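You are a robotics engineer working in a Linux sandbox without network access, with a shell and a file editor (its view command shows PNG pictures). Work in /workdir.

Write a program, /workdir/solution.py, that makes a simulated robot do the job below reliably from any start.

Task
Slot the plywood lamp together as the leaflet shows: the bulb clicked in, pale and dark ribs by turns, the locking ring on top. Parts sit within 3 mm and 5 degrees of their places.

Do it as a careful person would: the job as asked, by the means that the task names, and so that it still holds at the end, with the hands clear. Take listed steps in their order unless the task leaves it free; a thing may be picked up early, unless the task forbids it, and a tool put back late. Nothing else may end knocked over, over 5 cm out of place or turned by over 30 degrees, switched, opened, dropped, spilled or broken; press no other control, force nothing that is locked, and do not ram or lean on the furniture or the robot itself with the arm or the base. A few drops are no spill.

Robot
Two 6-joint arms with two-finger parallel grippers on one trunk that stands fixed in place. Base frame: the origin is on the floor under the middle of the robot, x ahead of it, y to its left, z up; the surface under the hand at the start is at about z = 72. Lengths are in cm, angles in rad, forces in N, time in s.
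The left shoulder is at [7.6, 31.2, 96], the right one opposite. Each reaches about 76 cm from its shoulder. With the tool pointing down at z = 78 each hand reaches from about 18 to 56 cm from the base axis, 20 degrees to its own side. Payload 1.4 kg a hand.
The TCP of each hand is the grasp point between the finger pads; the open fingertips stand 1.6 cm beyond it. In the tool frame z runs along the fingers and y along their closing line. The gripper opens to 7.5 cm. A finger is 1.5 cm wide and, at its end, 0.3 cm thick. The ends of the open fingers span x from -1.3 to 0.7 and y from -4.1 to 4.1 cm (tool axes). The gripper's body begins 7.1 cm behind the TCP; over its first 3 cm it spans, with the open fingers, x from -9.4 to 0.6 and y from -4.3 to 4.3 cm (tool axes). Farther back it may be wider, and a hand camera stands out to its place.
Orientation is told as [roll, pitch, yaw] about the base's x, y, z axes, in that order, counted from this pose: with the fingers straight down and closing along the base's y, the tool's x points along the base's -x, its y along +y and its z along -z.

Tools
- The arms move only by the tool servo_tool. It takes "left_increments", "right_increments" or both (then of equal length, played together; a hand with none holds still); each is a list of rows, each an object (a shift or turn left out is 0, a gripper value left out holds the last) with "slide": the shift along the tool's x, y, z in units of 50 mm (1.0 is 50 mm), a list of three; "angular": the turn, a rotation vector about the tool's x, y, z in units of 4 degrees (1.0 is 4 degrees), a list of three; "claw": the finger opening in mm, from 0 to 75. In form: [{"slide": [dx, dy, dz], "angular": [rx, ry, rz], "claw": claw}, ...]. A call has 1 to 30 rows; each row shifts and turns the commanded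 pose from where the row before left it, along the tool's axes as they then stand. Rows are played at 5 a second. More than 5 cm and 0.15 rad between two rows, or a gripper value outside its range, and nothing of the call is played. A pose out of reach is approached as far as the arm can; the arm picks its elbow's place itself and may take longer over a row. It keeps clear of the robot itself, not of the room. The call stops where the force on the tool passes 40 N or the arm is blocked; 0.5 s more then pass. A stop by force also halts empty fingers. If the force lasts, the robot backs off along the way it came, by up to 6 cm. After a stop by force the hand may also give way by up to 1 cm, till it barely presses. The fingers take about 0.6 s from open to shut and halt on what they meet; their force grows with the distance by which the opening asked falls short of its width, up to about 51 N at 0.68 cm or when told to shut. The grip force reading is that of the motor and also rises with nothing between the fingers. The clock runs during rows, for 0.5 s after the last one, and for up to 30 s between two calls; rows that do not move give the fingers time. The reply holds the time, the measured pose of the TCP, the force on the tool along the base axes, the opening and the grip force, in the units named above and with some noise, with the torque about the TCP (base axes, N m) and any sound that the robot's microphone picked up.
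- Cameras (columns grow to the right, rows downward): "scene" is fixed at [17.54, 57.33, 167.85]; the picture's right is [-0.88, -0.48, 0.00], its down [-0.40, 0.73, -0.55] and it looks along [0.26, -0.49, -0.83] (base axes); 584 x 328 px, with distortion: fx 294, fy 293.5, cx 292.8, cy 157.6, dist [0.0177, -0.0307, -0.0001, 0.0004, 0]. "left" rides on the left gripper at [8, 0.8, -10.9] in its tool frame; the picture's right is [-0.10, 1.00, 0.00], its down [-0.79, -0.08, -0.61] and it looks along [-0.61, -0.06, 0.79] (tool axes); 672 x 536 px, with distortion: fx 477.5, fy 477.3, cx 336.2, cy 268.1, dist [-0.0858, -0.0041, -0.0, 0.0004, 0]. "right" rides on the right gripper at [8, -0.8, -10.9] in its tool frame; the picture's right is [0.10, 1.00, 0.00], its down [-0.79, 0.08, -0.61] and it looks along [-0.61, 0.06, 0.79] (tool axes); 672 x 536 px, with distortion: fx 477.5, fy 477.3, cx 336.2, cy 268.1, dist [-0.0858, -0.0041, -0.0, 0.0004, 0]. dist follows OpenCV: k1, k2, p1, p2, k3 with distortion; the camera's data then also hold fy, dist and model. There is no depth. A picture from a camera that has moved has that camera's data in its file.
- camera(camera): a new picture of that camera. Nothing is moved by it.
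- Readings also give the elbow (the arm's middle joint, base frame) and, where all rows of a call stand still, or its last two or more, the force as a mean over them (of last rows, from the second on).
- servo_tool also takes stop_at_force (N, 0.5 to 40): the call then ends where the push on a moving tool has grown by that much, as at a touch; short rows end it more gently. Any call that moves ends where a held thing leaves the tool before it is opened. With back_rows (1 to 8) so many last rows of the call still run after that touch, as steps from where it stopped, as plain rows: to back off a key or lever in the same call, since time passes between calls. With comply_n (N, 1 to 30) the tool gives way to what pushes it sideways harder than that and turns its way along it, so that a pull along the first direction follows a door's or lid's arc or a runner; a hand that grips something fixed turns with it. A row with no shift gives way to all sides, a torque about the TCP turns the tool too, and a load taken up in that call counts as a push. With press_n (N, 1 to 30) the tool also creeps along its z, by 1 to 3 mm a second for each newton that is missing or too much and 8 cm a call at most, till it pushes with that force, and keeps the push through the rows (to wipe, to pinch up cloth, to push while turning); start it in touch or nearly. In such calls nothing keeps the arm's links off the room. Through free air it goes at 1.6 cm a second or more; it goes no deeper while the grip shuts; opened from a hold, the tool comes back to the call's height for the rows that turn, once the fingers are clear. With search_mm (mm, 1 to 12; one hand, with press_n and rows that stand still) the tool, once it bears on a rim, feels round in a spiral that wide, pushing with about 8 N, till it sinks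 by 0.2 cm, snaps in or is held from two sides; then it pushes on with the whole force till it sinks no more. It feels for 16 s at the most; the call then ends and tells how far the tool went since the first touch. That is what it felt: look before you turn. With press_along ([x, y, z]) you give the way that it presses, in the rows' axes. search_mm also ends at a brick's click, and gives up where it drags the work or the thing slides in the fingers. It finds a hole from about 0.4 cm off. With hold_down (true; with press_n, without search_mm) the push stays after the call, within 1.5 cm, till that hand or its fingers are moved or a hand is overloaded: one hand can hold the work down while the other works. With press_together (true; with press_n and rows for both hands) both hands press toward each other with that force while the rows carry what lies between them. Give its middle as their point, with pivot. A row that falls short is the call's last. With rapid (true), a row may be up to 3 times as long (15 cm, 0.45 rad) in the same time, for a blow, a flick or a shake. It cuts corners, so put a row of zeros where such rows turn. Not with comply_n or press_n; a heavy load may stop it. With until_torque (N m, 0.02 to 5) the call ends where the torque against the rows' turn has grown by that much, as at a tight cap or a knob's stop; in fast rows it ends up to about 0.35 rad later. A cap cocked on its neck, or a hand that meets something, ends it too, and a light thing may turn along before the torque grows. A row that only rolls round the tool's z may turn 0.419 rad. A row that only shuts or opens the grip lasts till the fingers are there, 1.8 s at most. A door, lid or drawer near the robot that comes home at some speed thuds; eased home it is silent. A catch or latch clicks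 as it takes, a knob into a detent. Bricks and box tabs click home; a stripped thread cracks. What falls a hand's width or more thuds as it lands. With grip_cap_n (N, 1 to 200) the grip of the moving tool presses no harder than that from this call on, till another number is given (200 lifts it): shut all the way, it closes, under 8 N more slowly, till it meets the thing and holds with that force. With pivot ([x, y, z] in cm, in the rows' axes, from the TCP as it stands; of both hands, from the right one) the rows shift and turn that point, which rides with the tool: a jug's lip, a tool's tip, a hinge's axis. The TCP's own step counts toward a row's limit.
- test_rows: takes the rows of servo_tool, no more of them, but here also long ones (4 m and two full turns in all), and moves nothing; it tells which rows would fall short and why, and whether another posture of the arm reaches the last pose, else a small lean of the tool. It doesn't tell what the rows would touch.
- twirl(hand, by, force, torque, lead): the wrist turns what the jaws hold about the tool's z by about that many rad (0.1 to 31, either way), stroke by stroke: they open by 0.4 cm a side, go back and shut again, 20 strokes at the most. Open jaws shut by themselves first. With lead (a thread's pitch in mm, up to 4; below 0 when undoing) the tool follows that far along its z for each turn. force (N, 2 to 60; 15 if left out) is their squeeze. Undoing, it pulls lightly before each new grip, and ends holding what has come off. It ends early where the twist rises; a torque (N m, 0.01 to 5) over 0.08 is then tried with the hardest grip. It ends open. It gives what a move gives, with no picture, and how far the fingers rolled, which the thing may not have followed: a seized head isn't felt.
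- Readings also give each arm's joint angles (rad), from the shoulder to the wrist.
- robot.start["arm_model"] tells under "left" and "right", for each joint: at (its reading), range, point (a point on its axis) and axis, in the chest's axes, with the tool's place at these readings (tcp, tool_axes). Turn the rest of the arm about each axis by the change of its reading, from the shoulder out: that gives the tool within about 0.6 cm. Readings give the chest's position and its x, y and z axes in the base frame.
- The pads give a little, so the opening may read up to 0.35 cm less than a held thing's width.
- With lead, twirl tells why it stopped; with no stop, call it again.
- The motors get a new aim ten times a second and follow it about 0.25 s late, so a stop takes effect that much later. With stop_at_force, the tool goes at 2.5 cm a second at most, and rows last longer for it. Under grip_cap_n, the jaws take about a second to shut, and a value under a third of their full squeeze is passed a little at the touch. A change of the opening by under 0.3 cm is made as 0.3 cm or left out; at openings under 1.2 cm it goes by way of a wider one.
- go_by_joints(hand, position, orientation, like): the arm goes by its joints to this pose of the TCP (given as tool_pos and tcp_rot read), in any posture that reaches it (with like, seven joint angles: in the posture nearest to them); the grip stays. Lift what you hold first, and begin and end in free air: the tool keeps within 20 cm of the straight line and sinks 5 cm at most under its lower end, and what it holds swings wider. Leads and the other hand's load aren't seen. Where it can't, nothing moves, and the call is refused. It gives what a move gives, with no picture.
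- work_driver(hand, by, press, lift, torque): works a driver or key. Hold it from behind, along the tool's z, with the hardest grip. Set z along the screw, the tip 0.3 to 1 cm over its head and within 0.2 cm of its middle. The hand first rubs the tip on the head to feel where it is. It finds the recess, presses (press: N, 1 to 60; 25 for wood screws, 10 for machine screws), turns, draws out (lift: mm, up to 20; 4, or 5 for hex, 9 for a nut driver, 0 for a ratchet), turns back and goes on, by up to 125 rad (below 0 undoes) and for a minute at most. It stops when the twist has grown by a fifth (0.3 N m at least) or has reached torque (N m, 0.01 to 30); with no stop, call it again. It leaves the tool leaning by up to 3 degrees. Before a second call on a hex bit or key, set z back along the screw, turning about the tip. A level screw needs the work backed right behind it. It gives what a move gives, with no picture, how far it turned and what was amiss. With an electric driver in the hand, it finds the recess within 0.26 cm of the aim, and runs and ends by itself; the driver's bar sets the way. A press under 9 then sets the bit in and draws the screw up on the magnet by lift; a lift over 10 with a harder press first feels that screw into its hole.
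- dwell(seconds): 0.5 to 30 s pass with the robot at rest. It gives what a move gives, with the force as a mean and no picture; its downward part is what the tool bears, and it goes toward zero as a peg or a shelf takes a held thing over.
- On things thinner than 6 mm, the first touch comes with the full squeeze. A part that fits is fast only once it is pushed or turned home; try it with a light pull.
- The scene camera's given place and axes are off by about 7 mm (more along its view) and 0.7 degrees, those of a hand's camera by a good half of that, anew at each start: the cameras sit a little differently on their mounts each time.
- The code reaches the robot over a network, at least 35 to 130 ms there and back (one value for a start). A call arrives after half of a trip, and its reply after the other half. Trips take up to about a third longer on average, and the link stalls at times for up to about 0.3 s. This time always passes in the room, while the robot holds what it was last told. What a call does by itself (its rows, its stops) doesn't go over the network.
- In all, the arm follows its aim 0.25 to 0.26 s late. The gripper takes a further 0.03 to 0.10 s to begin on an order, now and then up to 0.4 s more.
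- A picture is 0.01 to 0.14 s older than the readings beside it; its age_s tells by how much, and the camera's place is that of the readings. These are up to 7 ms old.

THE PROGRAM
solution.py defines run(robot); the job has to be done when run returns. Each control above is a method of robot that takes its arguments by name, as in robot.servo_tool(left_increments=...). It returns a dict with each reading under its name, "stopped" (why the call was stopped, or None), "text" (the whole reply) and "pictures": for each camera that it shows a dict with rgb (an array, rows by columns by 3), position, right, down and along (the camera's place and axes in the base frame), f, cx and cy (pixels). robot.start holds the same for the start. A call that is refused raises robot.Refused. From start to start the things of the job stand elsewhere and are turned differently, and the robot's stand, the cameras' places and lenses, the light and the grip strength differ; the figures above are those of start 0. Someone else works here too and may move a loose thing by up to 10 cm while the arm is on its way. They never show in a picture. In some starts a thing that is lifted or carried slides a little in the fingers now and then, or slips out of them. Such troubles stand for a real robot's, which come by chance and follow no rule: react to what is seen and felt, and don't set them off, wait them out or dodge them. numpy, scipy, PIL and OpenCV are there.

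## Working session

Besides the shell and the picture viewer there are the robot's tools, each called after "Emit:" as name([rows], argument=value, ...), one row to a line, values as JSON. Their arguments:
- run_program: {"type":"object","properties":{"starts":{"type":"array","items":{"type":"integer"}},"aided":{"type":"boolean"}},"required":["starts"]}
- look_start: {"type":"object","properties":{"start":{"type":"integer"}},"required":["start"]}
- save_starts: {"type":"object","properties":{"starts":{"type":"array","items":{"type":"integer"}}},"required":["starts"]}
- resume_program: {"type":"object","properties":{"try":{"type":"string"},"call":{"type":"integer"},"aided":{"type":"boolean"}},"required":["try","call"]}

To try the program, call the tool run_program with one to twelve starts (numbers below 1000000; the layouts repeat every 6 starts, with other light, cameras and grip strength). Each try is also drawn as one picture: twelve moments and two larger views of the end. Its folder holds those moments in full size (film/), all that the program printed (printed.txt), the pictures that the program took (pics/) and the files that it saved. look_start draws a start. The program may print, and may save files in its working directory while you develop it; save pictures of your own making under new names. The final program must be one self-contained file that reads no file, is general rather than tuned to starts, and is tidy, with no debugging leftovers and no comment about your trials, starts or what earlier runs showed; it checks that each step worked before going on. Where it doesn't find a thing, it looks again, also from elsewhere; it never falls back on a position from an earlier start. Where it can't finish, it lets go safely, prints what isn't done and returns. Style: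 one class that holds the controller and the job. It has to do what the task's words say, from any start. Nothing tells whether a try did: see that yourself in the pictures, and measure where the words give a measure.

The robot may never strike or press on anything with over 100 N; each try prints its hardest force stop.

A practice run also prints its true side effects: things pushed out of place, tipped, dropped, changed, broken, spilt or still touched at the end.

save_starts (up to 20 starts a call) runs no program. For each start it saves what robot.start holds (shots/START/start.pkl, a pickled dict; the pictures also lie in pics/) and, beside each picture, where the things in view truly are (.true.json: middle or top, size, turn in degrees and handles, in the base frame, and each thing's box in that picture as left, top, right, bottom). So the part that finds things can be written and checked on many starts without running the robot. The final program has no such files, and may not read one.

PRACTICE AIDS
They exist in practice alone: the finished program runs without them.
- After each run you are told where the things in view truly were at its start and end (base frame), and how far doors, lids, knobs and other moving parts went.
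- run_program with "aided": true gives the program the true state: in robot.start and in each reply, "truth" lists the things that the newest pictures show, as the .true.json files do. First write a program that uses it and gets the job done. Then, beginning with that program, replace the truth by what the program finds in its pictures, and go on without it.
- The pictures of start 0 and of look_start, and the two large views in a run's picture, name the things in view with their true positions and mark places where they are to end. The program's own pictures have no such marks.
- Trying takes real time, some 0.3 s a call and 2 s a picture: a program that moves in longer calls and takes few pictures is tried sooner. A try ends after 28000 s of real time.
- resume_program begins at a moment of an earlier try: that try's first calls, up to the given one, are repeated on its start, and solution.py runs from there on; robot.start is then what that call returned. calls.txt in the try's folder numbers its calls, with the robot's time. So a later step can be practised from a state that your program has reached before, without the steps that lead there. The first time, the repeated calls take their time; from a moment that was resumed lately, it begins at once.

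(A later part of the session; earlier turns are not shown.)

View /workdir/v/a.png

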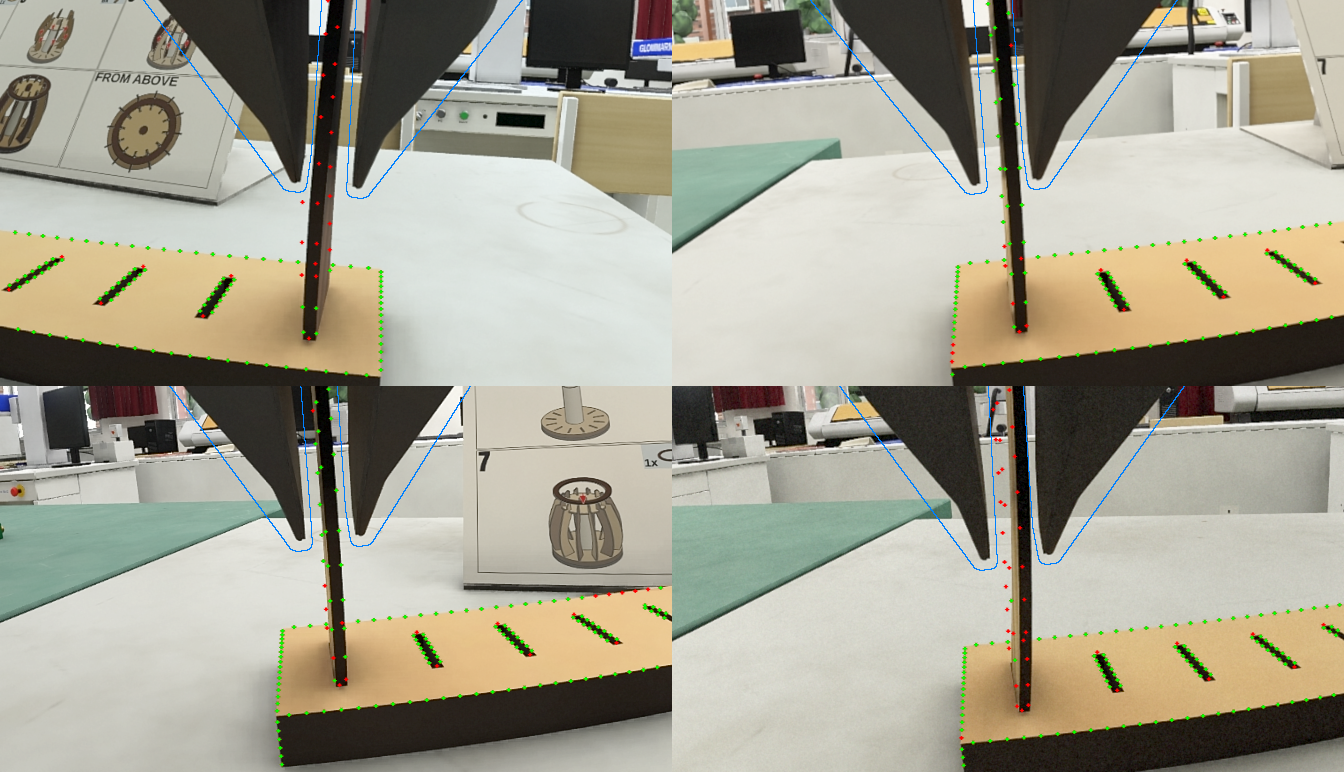

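```bash
cd /workdir; ls dev; wc -l dev/p*.py; cat dev/ed.py; cat dev/build.sh; cat solution.py
```

```text
__pycache__
build.sh
ctl.py
dbg.py
ed.py
full_dev.py
kin.py
lamp.py
meas.py
mont.py
p1_geom.py
p2_vision.py
p3_parts.py
p4_ctl.py
p5_job.py
rep.py
vis.py
  161 dev/p1_geom.py
  197 dev/p2_vision.py
  287 dev/p3_parts.py
  242 dev/p4_ctl.py
  548 dev/p5_job.py
 1435 total
def sub(f,a,b,n=1):
    f='/workdir/dev/'+f; s=open(f).read(); assert s.count(a)>=1,(f,a); open(f,'w').write(s.replace(a,b) if n==0 else s.replace(a,b,n))
def between(f,a,b,new):
    f='/workdir/dev/'+f; s=open(f).read(); i=s.index(a); j=s.index(b,i) if b else len(s); open(f,'w').write(s[:i]+new+s[j:])
P1,P2,P3,P4,P5,DBG='p1_geom.py','p2_vision.py','p3_parts.py','p4_ctl.py','p5_job.py','dbg.py'
cd /workdir/dev; cat p[0-9]*.py > lamp.py
import sys; sys.path.insert(0,'/workdir/dev')
from dbg import *
def run(robot):
    Dbg(robot).build()
```

```bash
cd /workdir; cat dev/p5_job.py
```

```text
    # -------------------------------------------------------------- finding

    def shoulder_bearing(self, hand, pose):
        return bearing(pose[:3, 3] - self.chain[hand].points[0])

    @staticmethod
    def is_sure(kind, result, share=0.75):
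        return result.share > share and result.hits >= kind.least

    def survey(self, kind, views):
        """Note the best find of a part in any of the views, anywhere within reach."""
        finds = []
        for view in views:
            result = self.locate(view, kind.outline, shift(45, 0, kind.level), kind.slack, 50, kind.yaws)
            if self.is_sure(kind, result) and 22 < result.pose[0, 3] < 72:
                finds.append(result)
                if result.share > 0.9:
                    break
        if finds:
            self.loose[kind.name] = max(finds, key=lambda result: result.hits * result.share).pose

    def look_at(self, hand, target, distance):
        """A view of a spot on the table from above all parts; None if the hand cannot get there."""
        yaw = self.shoulder_bearing(hand, pose_of(target))
        for tilt in (25, 35) if target[0] > 48 else (8, 20):
            goal = self.viewpoint(hand, target, yaw, tilt, distance)
            if self.reaches(hand, self.route(hand, goal)):
                self.go(hand, goal, 7.5)
                return self.look(hand)
        return None

    def sweep(self, kind):
        """Look over the whole table for a part."""
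        for hand in HANDS[::-1]:
            self.park(OTHER[hand])
            for x, y in ((33, 15), (37, 32), (56, 25), (58, 6), (44, 14), (32, 0)):
                view = self.look_at(hand, np.array([x, y * SIDE[hand], TABLE]), 36)
                self.survey(kind, [view] if view else [])
                if kind.name in self.loose:
                    return
        raise Trouble(f"the {kind.name} is not to be found")

    def find(self, hand, kind):
        """Look for a part where it was last seen, then all round there; returns the view that shows it, or None."""
        last = upright(self.loose.pop(kind.name), kind.level)
        across = heading(self.shoulder_bearing(hand, last) + 90)
        for aside, distance in ((0, 28), (0, 38), (9, 36), (-9, 36)):
            view = self.look_at(hand, np.r_[last[:2, 3], (TABLE + kind.level) / 2] + aside * across, distance)
            result = view and self.locate(view, kind.outline, last, kind.slack, 14, kind.yaws)
            if view and self.is_sure(kind, result):
                self.loose[kind.name] = result.pose
                return view
        return None

    def find_rack(self, hand):
        """Find the rack on a hand's side and how pale its ribs are."""
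        side = SIDE[hand]
        for yaw in (0, 22, -22):
            self.go(hand, tool_at((33, 29 * side, CLEAR + 4), yaw * side, 22), 7.5)
            view = self.look(hand)
            result = self.locate(view, rack_outline, shift(60, 28 * side, RIB.level) @ spin(180), RIB.slack, 25, range(-39, 40, 3))
            if result.share > 0.65 and result.hits > 80:
                faces = np.vstack([carry(result.pose @ rack_place(k), np.linspace((7.3, 0, 1), (8.5, 0, 9), 9)) for k in range(6)])
                board = carry(result.pose, np.linspace((9.9, -10, 0), (9.9, 10, 0), 20))
                face, wood = (np.percentile(shades(view, BRIGHT, points), 70) for points in (faces, board))
                self.racks[hand] = SimpleNamespace(pose=result.pose, ribs=list(range(6))[::-side], paleness=face / wood)
                return
        raise Trouble(f"no rack is to be found on the {hand}")

    def locate_rack(self, indices, view, guess, radius, yaws=(0,)):
        """Fit a rack to a view, each of its ribs upright or leaning in its slot."""
        ribs = {k: rack_place(k) for k in indices}
        outline = partial(rack_outline, ribs=ribs)
        pose = self.locate(view, outline, guess, RIB.slack, radius, yaws).pose
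        for k in ribs:
            fits = [fit([view], rib_outline, pose @ ribs[k] @ spin(lean, EX), (0.03, 0.05, 0.03, 0.7, 0.1, 0.1), (5, 3, 2))
                    for lean in (0, 2.4, -2.4)]
            ribs[k] = inverse(pose) @ max(fits, key=lambda result: result.hits).pose
        return self.locate(view, outline, pose, RIB.slack)

    def obstacles(self, but=None):
        """Points of the racks, their ribs and the loose parts."""
        points = [carry(pose, np.vstack(KINDS[name].solids)) for name, pose in self.loose.items() if name != but]
        for rack in self.racks.values():
            points += [carry(rack.pose, np.linspace((x, -RACK_END, 0), (x, RACK_END, 0), 9)) for x in (RACK_BACK, RACK_FRONT)]
            points += [carry(rack.pose @ rack_place(k), np.vstack(RIB_SOLIDS)) for k in rack.ribs]
        return np.vstack(points)

    def lamp_points(self):
        pieces = [cylinder(*piece) for piece in [(FOOT_RADIUS, -FOOT_HEIGHT, 0)] + self.core]
        return carry(self.foot, np.vstack(pieces + [carry(spin(30 * k), np.vstack(RIB_SOLIDS)) for k in self.slots]))

    def see_foot(self, view, solids=(), radius=1.2):
        """The foot's pose as this view shows it."""
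        view = covered(view, solids)
        for radius, yaws in ((radius, (0,) if radius < 2 else (-6, 0, 6)), (12, range(-12, 13, 6))):
            result = self.locate(view, lambda eye: lamp_outline(eye, self.slots, self.core), self.foot,
                                 (1, 1, 1, 1, 1, 2), radius, yaws)
            if result.share > 0.55 and result.hits > 45:
                self.foot = upright(result.pose, TABLE + FOOT_HEIGHT)
                return result.pose
        raise Trouble("the lamp's foot is not to be seen")

    def post_watch(self, hand, yaw=55, height=8):
        """Send a hand to where it sees the whole lamp and, from the side, the other hand's work."""
        goal = self.viewpoint(hand, self.foot[:3, 3] + height * EZ, -yaw * SIDE[hand], 25, 37, 28)
        if np.linalg.norm(gap(self.aim(hand), goal) * [1, 1, 1, 30, 30, 30]) > 1.5:
            self.go(hand, goal, 7.5)

    def visible(self, outline_of, inside, slots=None):
        """An outline without what the lamp hides of a part that has the pose `inside` in the foot's frame."""
        def outline(eye):
            points = outline_of(eye)
            return points[in_sight(carry(inside, points[:, :3]), carry(inside, eye), self.slots if slots is None else slots, self.core)]
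        return outline

    def measure(self, hand, kind, held):
        """The foot's pose and the held part's pose in the tool's frame, from one or both hands' cameras."""
        tool, foot, views = self.tool(hand), self.foot, [self.look(hand)] if kind.own_view else []
        for post in kind.posts:
            self.post_watch(OTHER[hand], *post)
            views.append(self.look(OTHER[hand]))
        self.watched = views[-1]
        solids = [carry(shift(z=-slide) @ tool @ held, solid) for solid in kind.solids for slide in (0, 0.6)]
        for view in views:
            seen = self.see_foot(view, solids)
            foot = seen if view.hand == hand else foot
            view.pose = foot @ inverse(seen) @ view.pose
        held = flat_on_pads(held) if kind is RIB else held
        outline = self.visible(kind.held_outline, inverse(foot) @ tool @ held)
        for pitches, slides in (((0, 4, -4), (0, 0.5, 1, -0.4)), (range(-12, 13, 3), np.arange(-1, 3, 0.5))):
            guesses = [shift(z=-slide) @ tool @ spin(pitch, EY) @ held for pitch in pitches for slide in slides]
            results = [fit(views, outline, guess, kind.held_slack, (10, 6, 4, 3, 2)) for guess in guesses]
            best = max(results, key=lambda result: result.hits + 3 * (result is results[0]))
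            if best.share > 0.52:
                break
        if best.share < 0.35 or not self.holds(hand, kind):
            raise Trouble(f"the {kind.name} is not in the fingers as it was")
        return foot, inverse(tool) @ best.pose

    def inspect(self, hand, kind, seat):
        """How a part lies off its seat in the lamp, as a pose in the seat's frame."""
        outline = self.visible(lambda eye: any_edge(kind.outline(eye)), seat)
        for post in (kind.posts[-1], (70, 10), (35, 12)):
            self.post_watch(hand, *post)
            view = self.look(hand)
            place = self.see_foot(view) @ seat
            for height in (0, 0.7, 1.4):
                result = self.locate(view, outline, place @ shift(z=height), (0.5, 0.5, 0.5, 2, 2, kind.slack[5]))
                if self.is_sure(kind, result, 0.6):
                    return inverse(place) @ result.pose
        raise Trouble(f"the {kind.name} is not in its place")

    # -------------------------------------------------------------- picking

    def choose_grip(self, hand, kind, pose, view):
        """The tool's pose in a round part's frame that is easy to reach and keeps clear of other things."""
        points = np.vstack([self.obstacles(kind.name), self.lamp_points()])
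        if kind is RING:  # the bars of its stand show as wood beside its rim
            beside = carry(pose, np.vstack([arc(radius, -RING_THICKNESS, np.arange(0, 360, 3), 1)[:, :3] for radius in (5.8, 9.2)]))
            warmth = shades(view, WARM, beside)
            points = np.vstack([points, beside[warmth > np.percentile(warmth, 30) + 25]])
        mirror = np.diag([1, SIDE[hand], 1, 1])
        natural = self.shoulder_bearing(hand, pose) - bearing(pose[:2, 0])
        choices = []
        for aside in range(-70, 71, 7):
            grip = spin(natural + aside) @ mirror @ kind.grip @ mirror
            poses = [pose @ grip @ shift(z=-5), pose @ grip]
            room = min(clearance([carry(tool, solid) for solid in hand_solids(kind.opening)], points) for tool in poses)
            choices.append((min(room, 2.5) + 4 * min(self.margin(hand, poses[1]), 0.25) - abs(aside) / 100, grip, poses))
        for _, grip, poses in sorted(choices, key=lambda choice: -choice[0]):
            if self.reaches(hand, self.route(hand, poses[0]) + poses[1:]):
                return grip
        raise Trouble(f"the {kind.name} is out of reach")

    def grasp(self, hand, kind, see, pose, grip):
        """Close in on a thing, looking on the way, and grip; returns its pose in the tool's frame or None."""
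        self.go(hand, pose @ grip @ shift(z=-5), kind.opening)
        for stages in ((-3.7, -2.5, -1, 0), (0, 0)):
            result = see(self.look(hand), pose, 1.0)
            if not self.is_sure(kind, result, 0.55):
                break
            pose = result.pose
            self.approach(hand, [pose @ grip @ shift(z=back) for back in stages], 1.0)
        else:
            self.grip(hand, 0)
            if self.holds(hand, kind):
                self.load = SimpleNamespace(hand=hand, kind=kind, trail=[self.tool(hand)])
                return inverse(self.tool(hand)) @ pose
            self.grip(hand, kind.opening)
        self.follow(hand, [pose @ grip @ shift(z=-5)], 1.5)
        return None

    def holds(self, hand, kind):
        return abs(self.opening(hand) - kind.width) < min(0.45, 0.55 * kind.width)

    def pick(self, kind):
        """Grasp a loose part with the hand on its side; returns that hand and the part's pose in the tool's frame."""
        def see(view, guess, radius):
            return self.locate(view, kind.outline, guess, kind.slack, radius)

        for _ in range(4):
            if kind.name not in self.loose:
                self.sweep(kind)
            hand = "left" if self.loose[kind.name][1, 3] > 3 else "right"
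            self.park(OTHER[hand])
            view = self.find(hand, kind)
            if view:
                pose = self.loose[kind.name]
                held = self.grasp(hand, kind, see, pose, self.choose_grip(hand, kind, pose, view))
                if held is not None:
                    return hand, held
        raise Trouble(f"the {kind.name} cannot be grasped")

    def convey(self, hand, path, step=2.0):
        """Carry the held part along a path, and remember the way back."""
        self.follow(hand, path, step)
        self.load.trail += path

    def release(self):
        hand, kind, self.load = self.load.hand, self.load.kind, None
        self.grip(hand, kind.opening)
        self.follow(hand, [self.tool(hand) @ shift(z=-5)], 1.0)

    def let_go(self):
        """Free the hand: a part that is not fitted goes back along its way and is set down where it was picked."""
        if self.load is None:
            return
        hand, kind, trail = self.load.hand, self.load.kind, self.load.trail
        if trail and self.holds(hand, kind):
            self.move(hand, [raised(self.tool(hand), trail[-1][2, 3])] + trail[:0:-1], 1.5, rest=1)
            self.move(hand, trail[:1], 0.3, 1.5, rest=1, stop_at_force=8)
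        self.release()

    # -------------------------------------------------------------- fitting

    def seek(self, hand, kind, place, goal):
        """Set the held part down over its `place` and rub it about; True once it has begun to sink in."""
        tip, touch = carry(place, kind.tip) + kind.depth * EZ, shift(z=kind.depth) @ goal

        def sunk():
            return (tip - carry(self.tool(hand) @ inverse(touch), tip))[2]

        def bearing_on(sway):
            sway = place[:3, :3] @ sway
            spot = pose_of(0.15 * sway - (0.15 + max(sunk(), 0)) * EZ) @ touch
            return self.pushing(hand, spot, tip, 1.2 * sway - kind.push * EZ)

        self.creep(hand, [shift(z=-0.15) @ touch, bearing_on(0 * EZ)], 0.25)
        for stroke in kind.strokes:
            if sunk() > 0.5:
                break
            self.creep(hand, [bearing_on(sway) for sway in stroke], 0.3)
        return sunk() > 0.5

    def press(self, hand, tip, goal, forces):
        """Push down at `tip`, harder and harder until something clicks, then relax; True if it clicked."""
        clicked = False
        for force in forces:
            height = (carry(self.tool(hand) @ inverse(goal), tip) - tip)[2]
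            self.creep(hand, [self.pushing(hand, shift(z=max(height - 0.4, 0)) @ goal, tip, -force * EZ)], 0.6, 2.0)
            clicked = "snap" in self.reply["text"]
            if clicked:
                break
        self.creep(hand, [self.tool(hand)], 1.0, 3.0)
        return clicked

    def is_home(self, hand, kind, foot, held, seat):
        """Whether a part that does not click has sunk all the way."""
        if kind is not TUBE:  # both ends of a seated tube are hidden
            foot, held = self.measure(hand, kind, held)
        height = carry(inverse(foot @ seat) @ self.tool(hand) @ held, kind.tip)[2] - kind.tip[2]
        return height < (0.5 if kind is TUBE else 0.3)

    def insert(self, hand, kind, foot, held, seat):
        """Sink the part that has just been measured over its seat into it; returns its pose in the tool's frame."""
        for offset in ((0, 0), (0, 0.1), (0, -0.1), (0.12, 0), (-0.12, 0), (0.1, 0.2), (0.1, -0.2), (0.25, 0), (0, 0)):
            place = foot @ seat @ shift(*offset)
< truncated lines 280-284 >
...f clicked if kind is BULB else self.is_home(hand, kind, foot, held, seat):
                    self.load.trail = []
                    return held
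            self.creep(hand, [self.tool(hand), shift(z=kind.depth + 1.2) @ goal])
            foot, held = self.measure(hand, kind, held)
        raise Trouble(f"the {kind.name} does not go into its place")

    def bring(self, hand, kind, held, seat):
        """Carry a round part over its seat; returns the seat, turned by slots to suit the arm."""
        def hover(seat):
            return shift(z=kind.hover) @ self.foot @ seat @ inverse(held)

        def merit(seat):
            aside = wrap(bearing(-hover(seat)[:2, 0]) - self.shoulder_bearing(hand, self.foot))
            return min(self.margin(hand, hover(seat)), 0.2) - abs(aside) / 500

        seat = max((seat @ spin(30 * k) for k in range(12)), key=merit)
        lifted = self.above(hand, self.aim(hand), hover(seat)[2, 3])
        self.convey(hand, [shift(z=2) @ self.aim(hand), lifted, hover(seat)])
        return seat

    def fit_core(self, kind):
        """Fit the bulb, the tube or the wheel."""
        hand, held = self.pick(kind)
        seat = self.bring(hand, kind, held, shift(z=kind.seat))
        foot, held = self.measure(hand, kind, held)
        heights = np.linspace(kind.hover - 0.4, kind.depth + 1.4, 3)
        self.approach(hand, [shift(z=height) @ foot @ seat @ inverse(held) for height in heights], 0.8)
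        held = self.insert(hand, kind, *self.measure(hand, kind, held), seat)
        del self.loose[kind.name]
        if kind is BULB:
            self.slide_foot(hand, held)
        self.release()
        if np.linalg.norm(self.inspect(OTHER[hand], kind, seat)[:3, 3]) > 0.7:
            raise Trouble(f"the {kind.name} is not in its place")
        self.fitted.append(kind.name)

    # -------------------------------------------------------------- ribs

    def rib_hands(self):
        return sorted(HANDS, key=lambda hand: -self.racks[hand].paleness)

    def work_place(self, hand):
        """Where the lamp is to stand while a hand takes the next rib from its rack and fits it."""
        rack = self.racks[hand]
        rib = rack.pose @ rack_place(rack.ribs[0])
        solids, things = hand_solids(RIB.opening), self.obstacles()
        lane = np.vstack([carry(rib @ shift(out, 0, RIB.hover) @ RIB.grip, np.vstack(solids)) for out in (0, 3, 6.3)])
        lane = lane[lane[:, 2] < CLEAR + 2, :2]
        swung = spin(SIDE[hand] * (WORK_BEARING - 65)) @ RIB.grip

        def merit(place):
            room = min(np.hypot(*(things - place)[:, :2].T).min() - 10.3,
                       np.hypot(*(lane - place[:2]).T).min() - (10.3 if self.slots else WHEEL_RADIUS),
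                       clearance([carry(pose_of(place) @ swung, solid) for solid in solids], things))
            return min(room, 2.5) - 0.05 * abs(place[1] - self.first_foot[1, 3])

        return max((np.array([WORK_X, y, TABLE + FOOT_HEIGHT]) for y in np.arange(-15, 15, 0.5)), key=merit)

    def slide_foot(self, hand, held):
        """Slide the foot to its work place by the clicked bulb, and press that home again."""
        start = self.tool(hand)
        goal = pose_of(self.work_place(self.rib_hands()[0]) - self.foot[:3, 3]) @ start
        if np.linalg.norm((goal - start)[:2, 3]) < 1.2:
            return
        for force in (4.5, 6, 7, 8, 9):
            travel = np.r_[(goal - self.tool(hand))[:2, 3], 0]
            if np.linalg.norm(travel) > 0.8:
                point, push = carry(self.tool(hand) @ held, FOOT_HEIGHT * EZ), force * heading(bearing(travel)) - EZ
                self.creep(hand, [self.pushing(hand, pose, point, push) for pose in (pose_of(-travel) @ goal, goal)], 0.5)
        self.press(hand, carry(self.tool(hand) @ held, BULB.tip), self.tool(hand), (15, 26))
        self.foot = shift(*(self.tool(hand) - start)[:2, 3]) @ self.foot

    def free_slots(self, hand):
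        """The empty slots that are for this hand's ribs."""
        odd = hand != self.rib_hands()[0]
        return [k for k in range(12) if k not in self.slots and (not self.slots or (k - self.slots[0]) % 2 == odd)]

    def slot_bearing(self, hand, slot):
        """Bearing of a slot from the lamp's axis, counted toward the hand's side."""
        return SIDE[hand] * bearing((self.foot @ spin(30 * slot))[:2, 0]) % 360

    def take_rib(self, hand):
        """Grasp the next rib in the rack; returns its pose in the tool's frame."""
        rack = self.racks[hand]
        place, see = rack_place(rack.ribs[0]), partial(self.locate_rack, rack.ribs)
        for radius, distance in ((5, 28), (12, 36), (12, 42), (12, 32)):
            rib = upright(rack.pose @ place, RIB.level)
            self.go(hand, self.viewpoint(hand, carry(rib, [8, 0, 4]), bearing(-rib[:2, 0]), 28, distance), 7.5)
            result = see(self.look(hand), upright(rack.pose, RIB.level), radius, (0,) if radius < 6 else range(-24, 25, 4))
            if self.is_sure(RIB, result, 0.64):
                rack.pose = result.pose
                held = self.grasp(hand, RIB, see, rack.pose, place @ RIB.grip)
                if held is not None:
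                    return held @ place
        raise Trouble("a rib cannot be taken from its rack")

    def bring_rib(self, hand, held, seat):
        """Lift a rib from its rack and carry it round the lamp until it hovers just outside its slot."""
        side = SIDE[hand]
        self.creep(hand, [shift(z=2.2) @ self.tool(hand)], 0.4)
        lifted = upright(self.tool(hand) @ held, self.foot[2, 3] + RIB.hover + 1)
        first = inverse(self.foot @ seat) @ lifted @ shift(6.3)
        edge = carry(first, [5.2, 0, 0])
        knots = np.linspace((np.hypot(*edge[:2]), bearing(edge), bearing(first[:2, 0]), 1), (11.5, -30 * side, -20 * side, 1), 4)
        knots = [*knots, (10.2, -12 * side, -8 * side, 0.7), (7.8, 10 * side, 0, 0), (7.7, 2 * side, 0, 0)]
        path = [self.foot @ seat @ pose_of(radius * heading(angle) + (RIB.hover + height) * EZ) @ spin(yaw) @ shift(-5.2)
                for radius, angle, yaw, height in knots]
        self.convey(hand, [rib @ inverse(held) for rib in [lifted] + path])

    def see_wheel(self, view, foot, seat):
        """The wheel's pose in a rib's seat, x toward that rib's notch; None if it does not show."""
        level = seat @ shift(z=WHEEL.seat)
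        wheel = fit([view], self.visible(wheel_outline, level), foot @ level, (0.3, 0.3, 0.2, 1, 1, 3), (14, 8, 5, 3, 2))
        return inverse(foot @ seat) @ wheel.pose if self.is_sure(WHEEL, wheel, 0.6) else None

    def see_notch(self, foot, seat):
        wheel = self.see_wheel(self.watched, foot, seat)
        return None if wheel is None else carry(wheel, [5.9, 0, 0])

    def enter_notch(self, hand, held, upright_seat):
        """Move a hovering rib inward into the wheel's notch; returns a fresh measure and its seat, leant toward it.

        The rib always comes from the same side, so that the play in the arm's first joint stays taken up."""
        side, seat = SIDE[hand], upright_seat
        for aside in (0, 0, 0, -0.2, 0.2, -0.2, 0.2, 0):
            foot, held = self.measure(hand, RIB, held)
            notch = self.see_notch(foot, upright_seat)
            if notch is not None:
                lean = (np.clip(notch[1], -0.5, 0.5) + side * aside) / notch[2]
                seat = upright_seat @ spin(-np.degrees(lean), EX) @ shift(0.06)
            out, across = carry(inverse(foot @ seat) @ self.tool(hand) @ held, [6.9, 0, 0])[:2] - [6.9, 0]
            if -0.2 < side * across < 0.9 and out < 3.5:
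                stages = ((2.1, 0, 2.9), (1.6, 0, 2.7), (0.8, 0, 2.55), (0.1, 0, 2.4))
                self.approach(hand, [foot @ seat @ shift(*stage) @ inverse(held) for stage in stages])
                foot, held = self.measure(hand, RIB, held)
                notch = self.see_notch(foot, upright_seat)
                if notch is not None and notch[0] > 5.5:
                    return foot, held, seat
            stages = ((2.6, 0, 3), (2.6, 1.4 * side, 3), (2.5, 0.3 * side, 3))
            self.follow(hand, [foot @ seat @ shift(*stage) @ inverse(held) for stage in stages], 0.8)
        raise Trouble("a rib does not go into the wheel's notch")

    def next_stand(self, hand, slot):
        """The foot's pose for the next rib, or after the last one as near to its first pose as the hand can turn it."""
        side, now = SIDE[hand], self.slot_bearing(hand, slot)
        for worker in self.rib_hands():
            if self.racks[worker].ribs:
                turns = [wrap(SIDE[worker] * (WORK_BEARING - self.slot_bearing(worker, k))) for k in self.free_slots(worker)]
                turn_by = min(turns, key=lambda by: abs(now + side * by - (WORK_BEARING - 35)))
                return pose_of(self.work_place(worker)) @ spin(bearing(self.foot[:2, 0]) + turn_by)
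        back = side * wrap(bearing(self.first_foot[:2, 0]) - bearing(self.foot[:2, 0]))
        turn_by = side * (np.clip(now + back, WORK_BEARING - 60, WORK_BEARING - 14) - now)
        return pose_of(self.first_foot[:3, 3]) @ spin(bearing(self.foot[:2, 0]) + turn_by)

    def swing(self, hand, held, target):
        """Turn and slide the lamp to a new stand by the rib that the hand has just fitted."""
        for _ in range(3):
            centre, tool = self.foot[:3, 3], self.tool(hand)
            travel, turn_by = target[:3, 3] - centre, wrap(bearing(target[:2, 0]) - bearing(self.foot[:2, 0]))
            if np.linalg.norm(travel) < 1.3 and abs(turn_by) < 4.5:
                return
            shares = np.linspace(0, 1, int(abs(turn_by) / 8) + 3)[1:]
            motions = [pose_of(centre + share * travel - 0.15 * EZ) @ spin(share * turn_by) @ pose_of(-centre) for share in shares]
            twisted = pose_of(tool[:3, 3]) @ spin(np.clip(turn_by, -5.5, 5.5)) @ pose_of(axes=tool[:3, :3])  # the grip yields
            self.creep(hand, [motion @ twisted for motion in motions] + [motions[-1] @ tool], 0.9, 3.0)
            self.press(hand, carry(self.tool(hand) @ held, RIB.tip), self.tool(hand), (3,))
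            self.foot = target
            self.see_foot(self.look(hand), [carry(self.tool(hand) @ held, solid) for solid in RIB.solids], 2.5)

    def untwist(self, hand, seat):
        """Lean the held rib until the wheel, which every swing twists, stands true over the foot."""
        for _ in range(6):
            view = self.look(OTHER[hand])
            wheel = self.see_wheel(view, self.see_foot(view), seat)
            if wheel is None or abs(bearing(wheel[:2, 0])) < 1.3:
                return
            place = self.foot @ seat
            self.follow(hand, [place @ spin(0.45 * bearing(wheel[:2, 0]), EX) @ inverse(place) @ self.aim(hand)], 0.2, 0.6)

    def fit_rib(self, shade):
        """Fit the next pale (0) or dark (1) rib, and turn the lamp for the one after it."""
        hand = self.rib_hands()[shade]
        self.post_watch(OTHER[hand])
        slot = min(self.free_slots(hand), key=lambda k: abs(self.slot_bearing(hand, k) - (WORK_BEARING - 11)))
        held = self.take_rib(hand)
        self.bring_rib(hand, held, spin(30 * slot))
        held = self.insert(hand, RIB, *self.enter_notch(hand, held, spin(30 * slot)))
        self.slots.append(slot)
        self.racks[hand].ribs.pop(0)
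        self.swing(hand, held, self.next_stand(hand, slot))
        self.untwist(hand, spin(30 * slot))
        self.release()

    # -------------------------------------------------------------- the ring

    def lay_ring(self):
        """Pinch the ring by its rim and let it go round the ribs' tips, the fingers between two of them."""
        hand, held = self.pick(RING)
        pinch = carry(inverse(held), [0, 0, 0.5])
        seat = self.bring(hand, RING, held, shift(z=RING.seat) @ spin(15 - bearing(pinch)))
        for heights in ((4.4, 3.6, 2.8), (2.2, 1.6, 1.0, 0.4)):
            foot, held = self.measure(hand, RING, held)
            self.approach(hand, [shift(z=height) @ foot @ seat @ inverse(held) for height in heights])
        del self.loose[RING.name]
        self.load = None
        self.grip(hand, RING.width + 0.7)
        self.follow(hand, [shift(z=5) @ self.tool(hand)], 0.7)
        self.seat_ring(hand)
        self.fitted.append(RING.name)

    def seat_ring(self, hand):
        """Check that the ring lies on the ribs' shoulders, and press it down with shut fingers where it stands proud."""
        seat, rim = shift(z=RING.seat), arc((RING_INNER + RING_OUTER) / 2, 0, np.arange(15, 360, 30), 1)[:, :3]
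        for force, limit in ((3, 0.25), (5, 0.28), (8, 0.3), (12, 0.35), (12, 0.4)):
            self.park(hand)
            spots = carry(self.inspect(OTHER[hand], RING, seat), rim)
            if spots[:, 2].max() < limit:
                return
            spot = carry(self.foot @ seat, spots[spots[:, 2].argmax()])
            goal = tool_at(spot, self.shoulder_bearing(hand, self.foot) + 20 * SIDE[hand], 30) @ shift(-0.6, 0, -1.62)
            self.go(hand, shift(z=3) @ goal, 0)
            self.approach(hand, [shift(z=height) @ goal for height in (1.5, 0.6, 0)])
            self.press(hand, spot, goal, (force / 2, force))
        raise Trouble("the ring does not go down")

    # -------------------------------------------------------------- the job

    def prepare(self):
        views = self.calibrate()
        for hand in HANDS:
            self.find_rack(hand)
        for kind in KINDS.values():
            self.survey(kind, views)
            if kind.name not in self.loose:
                self.sweep(kind)

    def steps_left(self):
        """The leaflet's steps that are not done yet, each with its name."""
        steps = [] if len(self.racks) == 2 else [("finding the parts", self.prepare)]
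        steps += [(kind.name, partial(self.fit_core, kind)) for kind in (BULB, TUBE, WHEEL) if kind.name not in self.fitted]
        steps += [(f"rib {k + 1}", partial(self.fit_rib, k // 6)) for k in range(len(self.slots), 12)]
        return steps + [(RING.name, self.lay_ring)] * (RING.name not in self.fitted)

    def build(self):
        """Do the steps in order, each again after a trouble, and leave the hands empty and clear."""
        troubles = 0
        while self.steps_left() and troubles < 5:
            name, step = self.steps_left()[0]
            try:
                step()
            except (Trouble, self.robot.Refused) as trouble:
                print(f"{name}: {trouble}")
                troubles += 1
                with suppress(Trouble, self.robot.Refused):
                    self.let_go()
        for hand in sorted(HANDS, key=lambda hand: -self.tool(hand)[2, 3]):
            with suppress(Trouble, self.robot.Refused):
                self.park(hand)
        left = ", ".join(name for name, _ in self.steps_left())
        print(f"Not done: {left}." if left else "The lamp is built.")


def run(robot):
    LampBuilder(robot).build()
```

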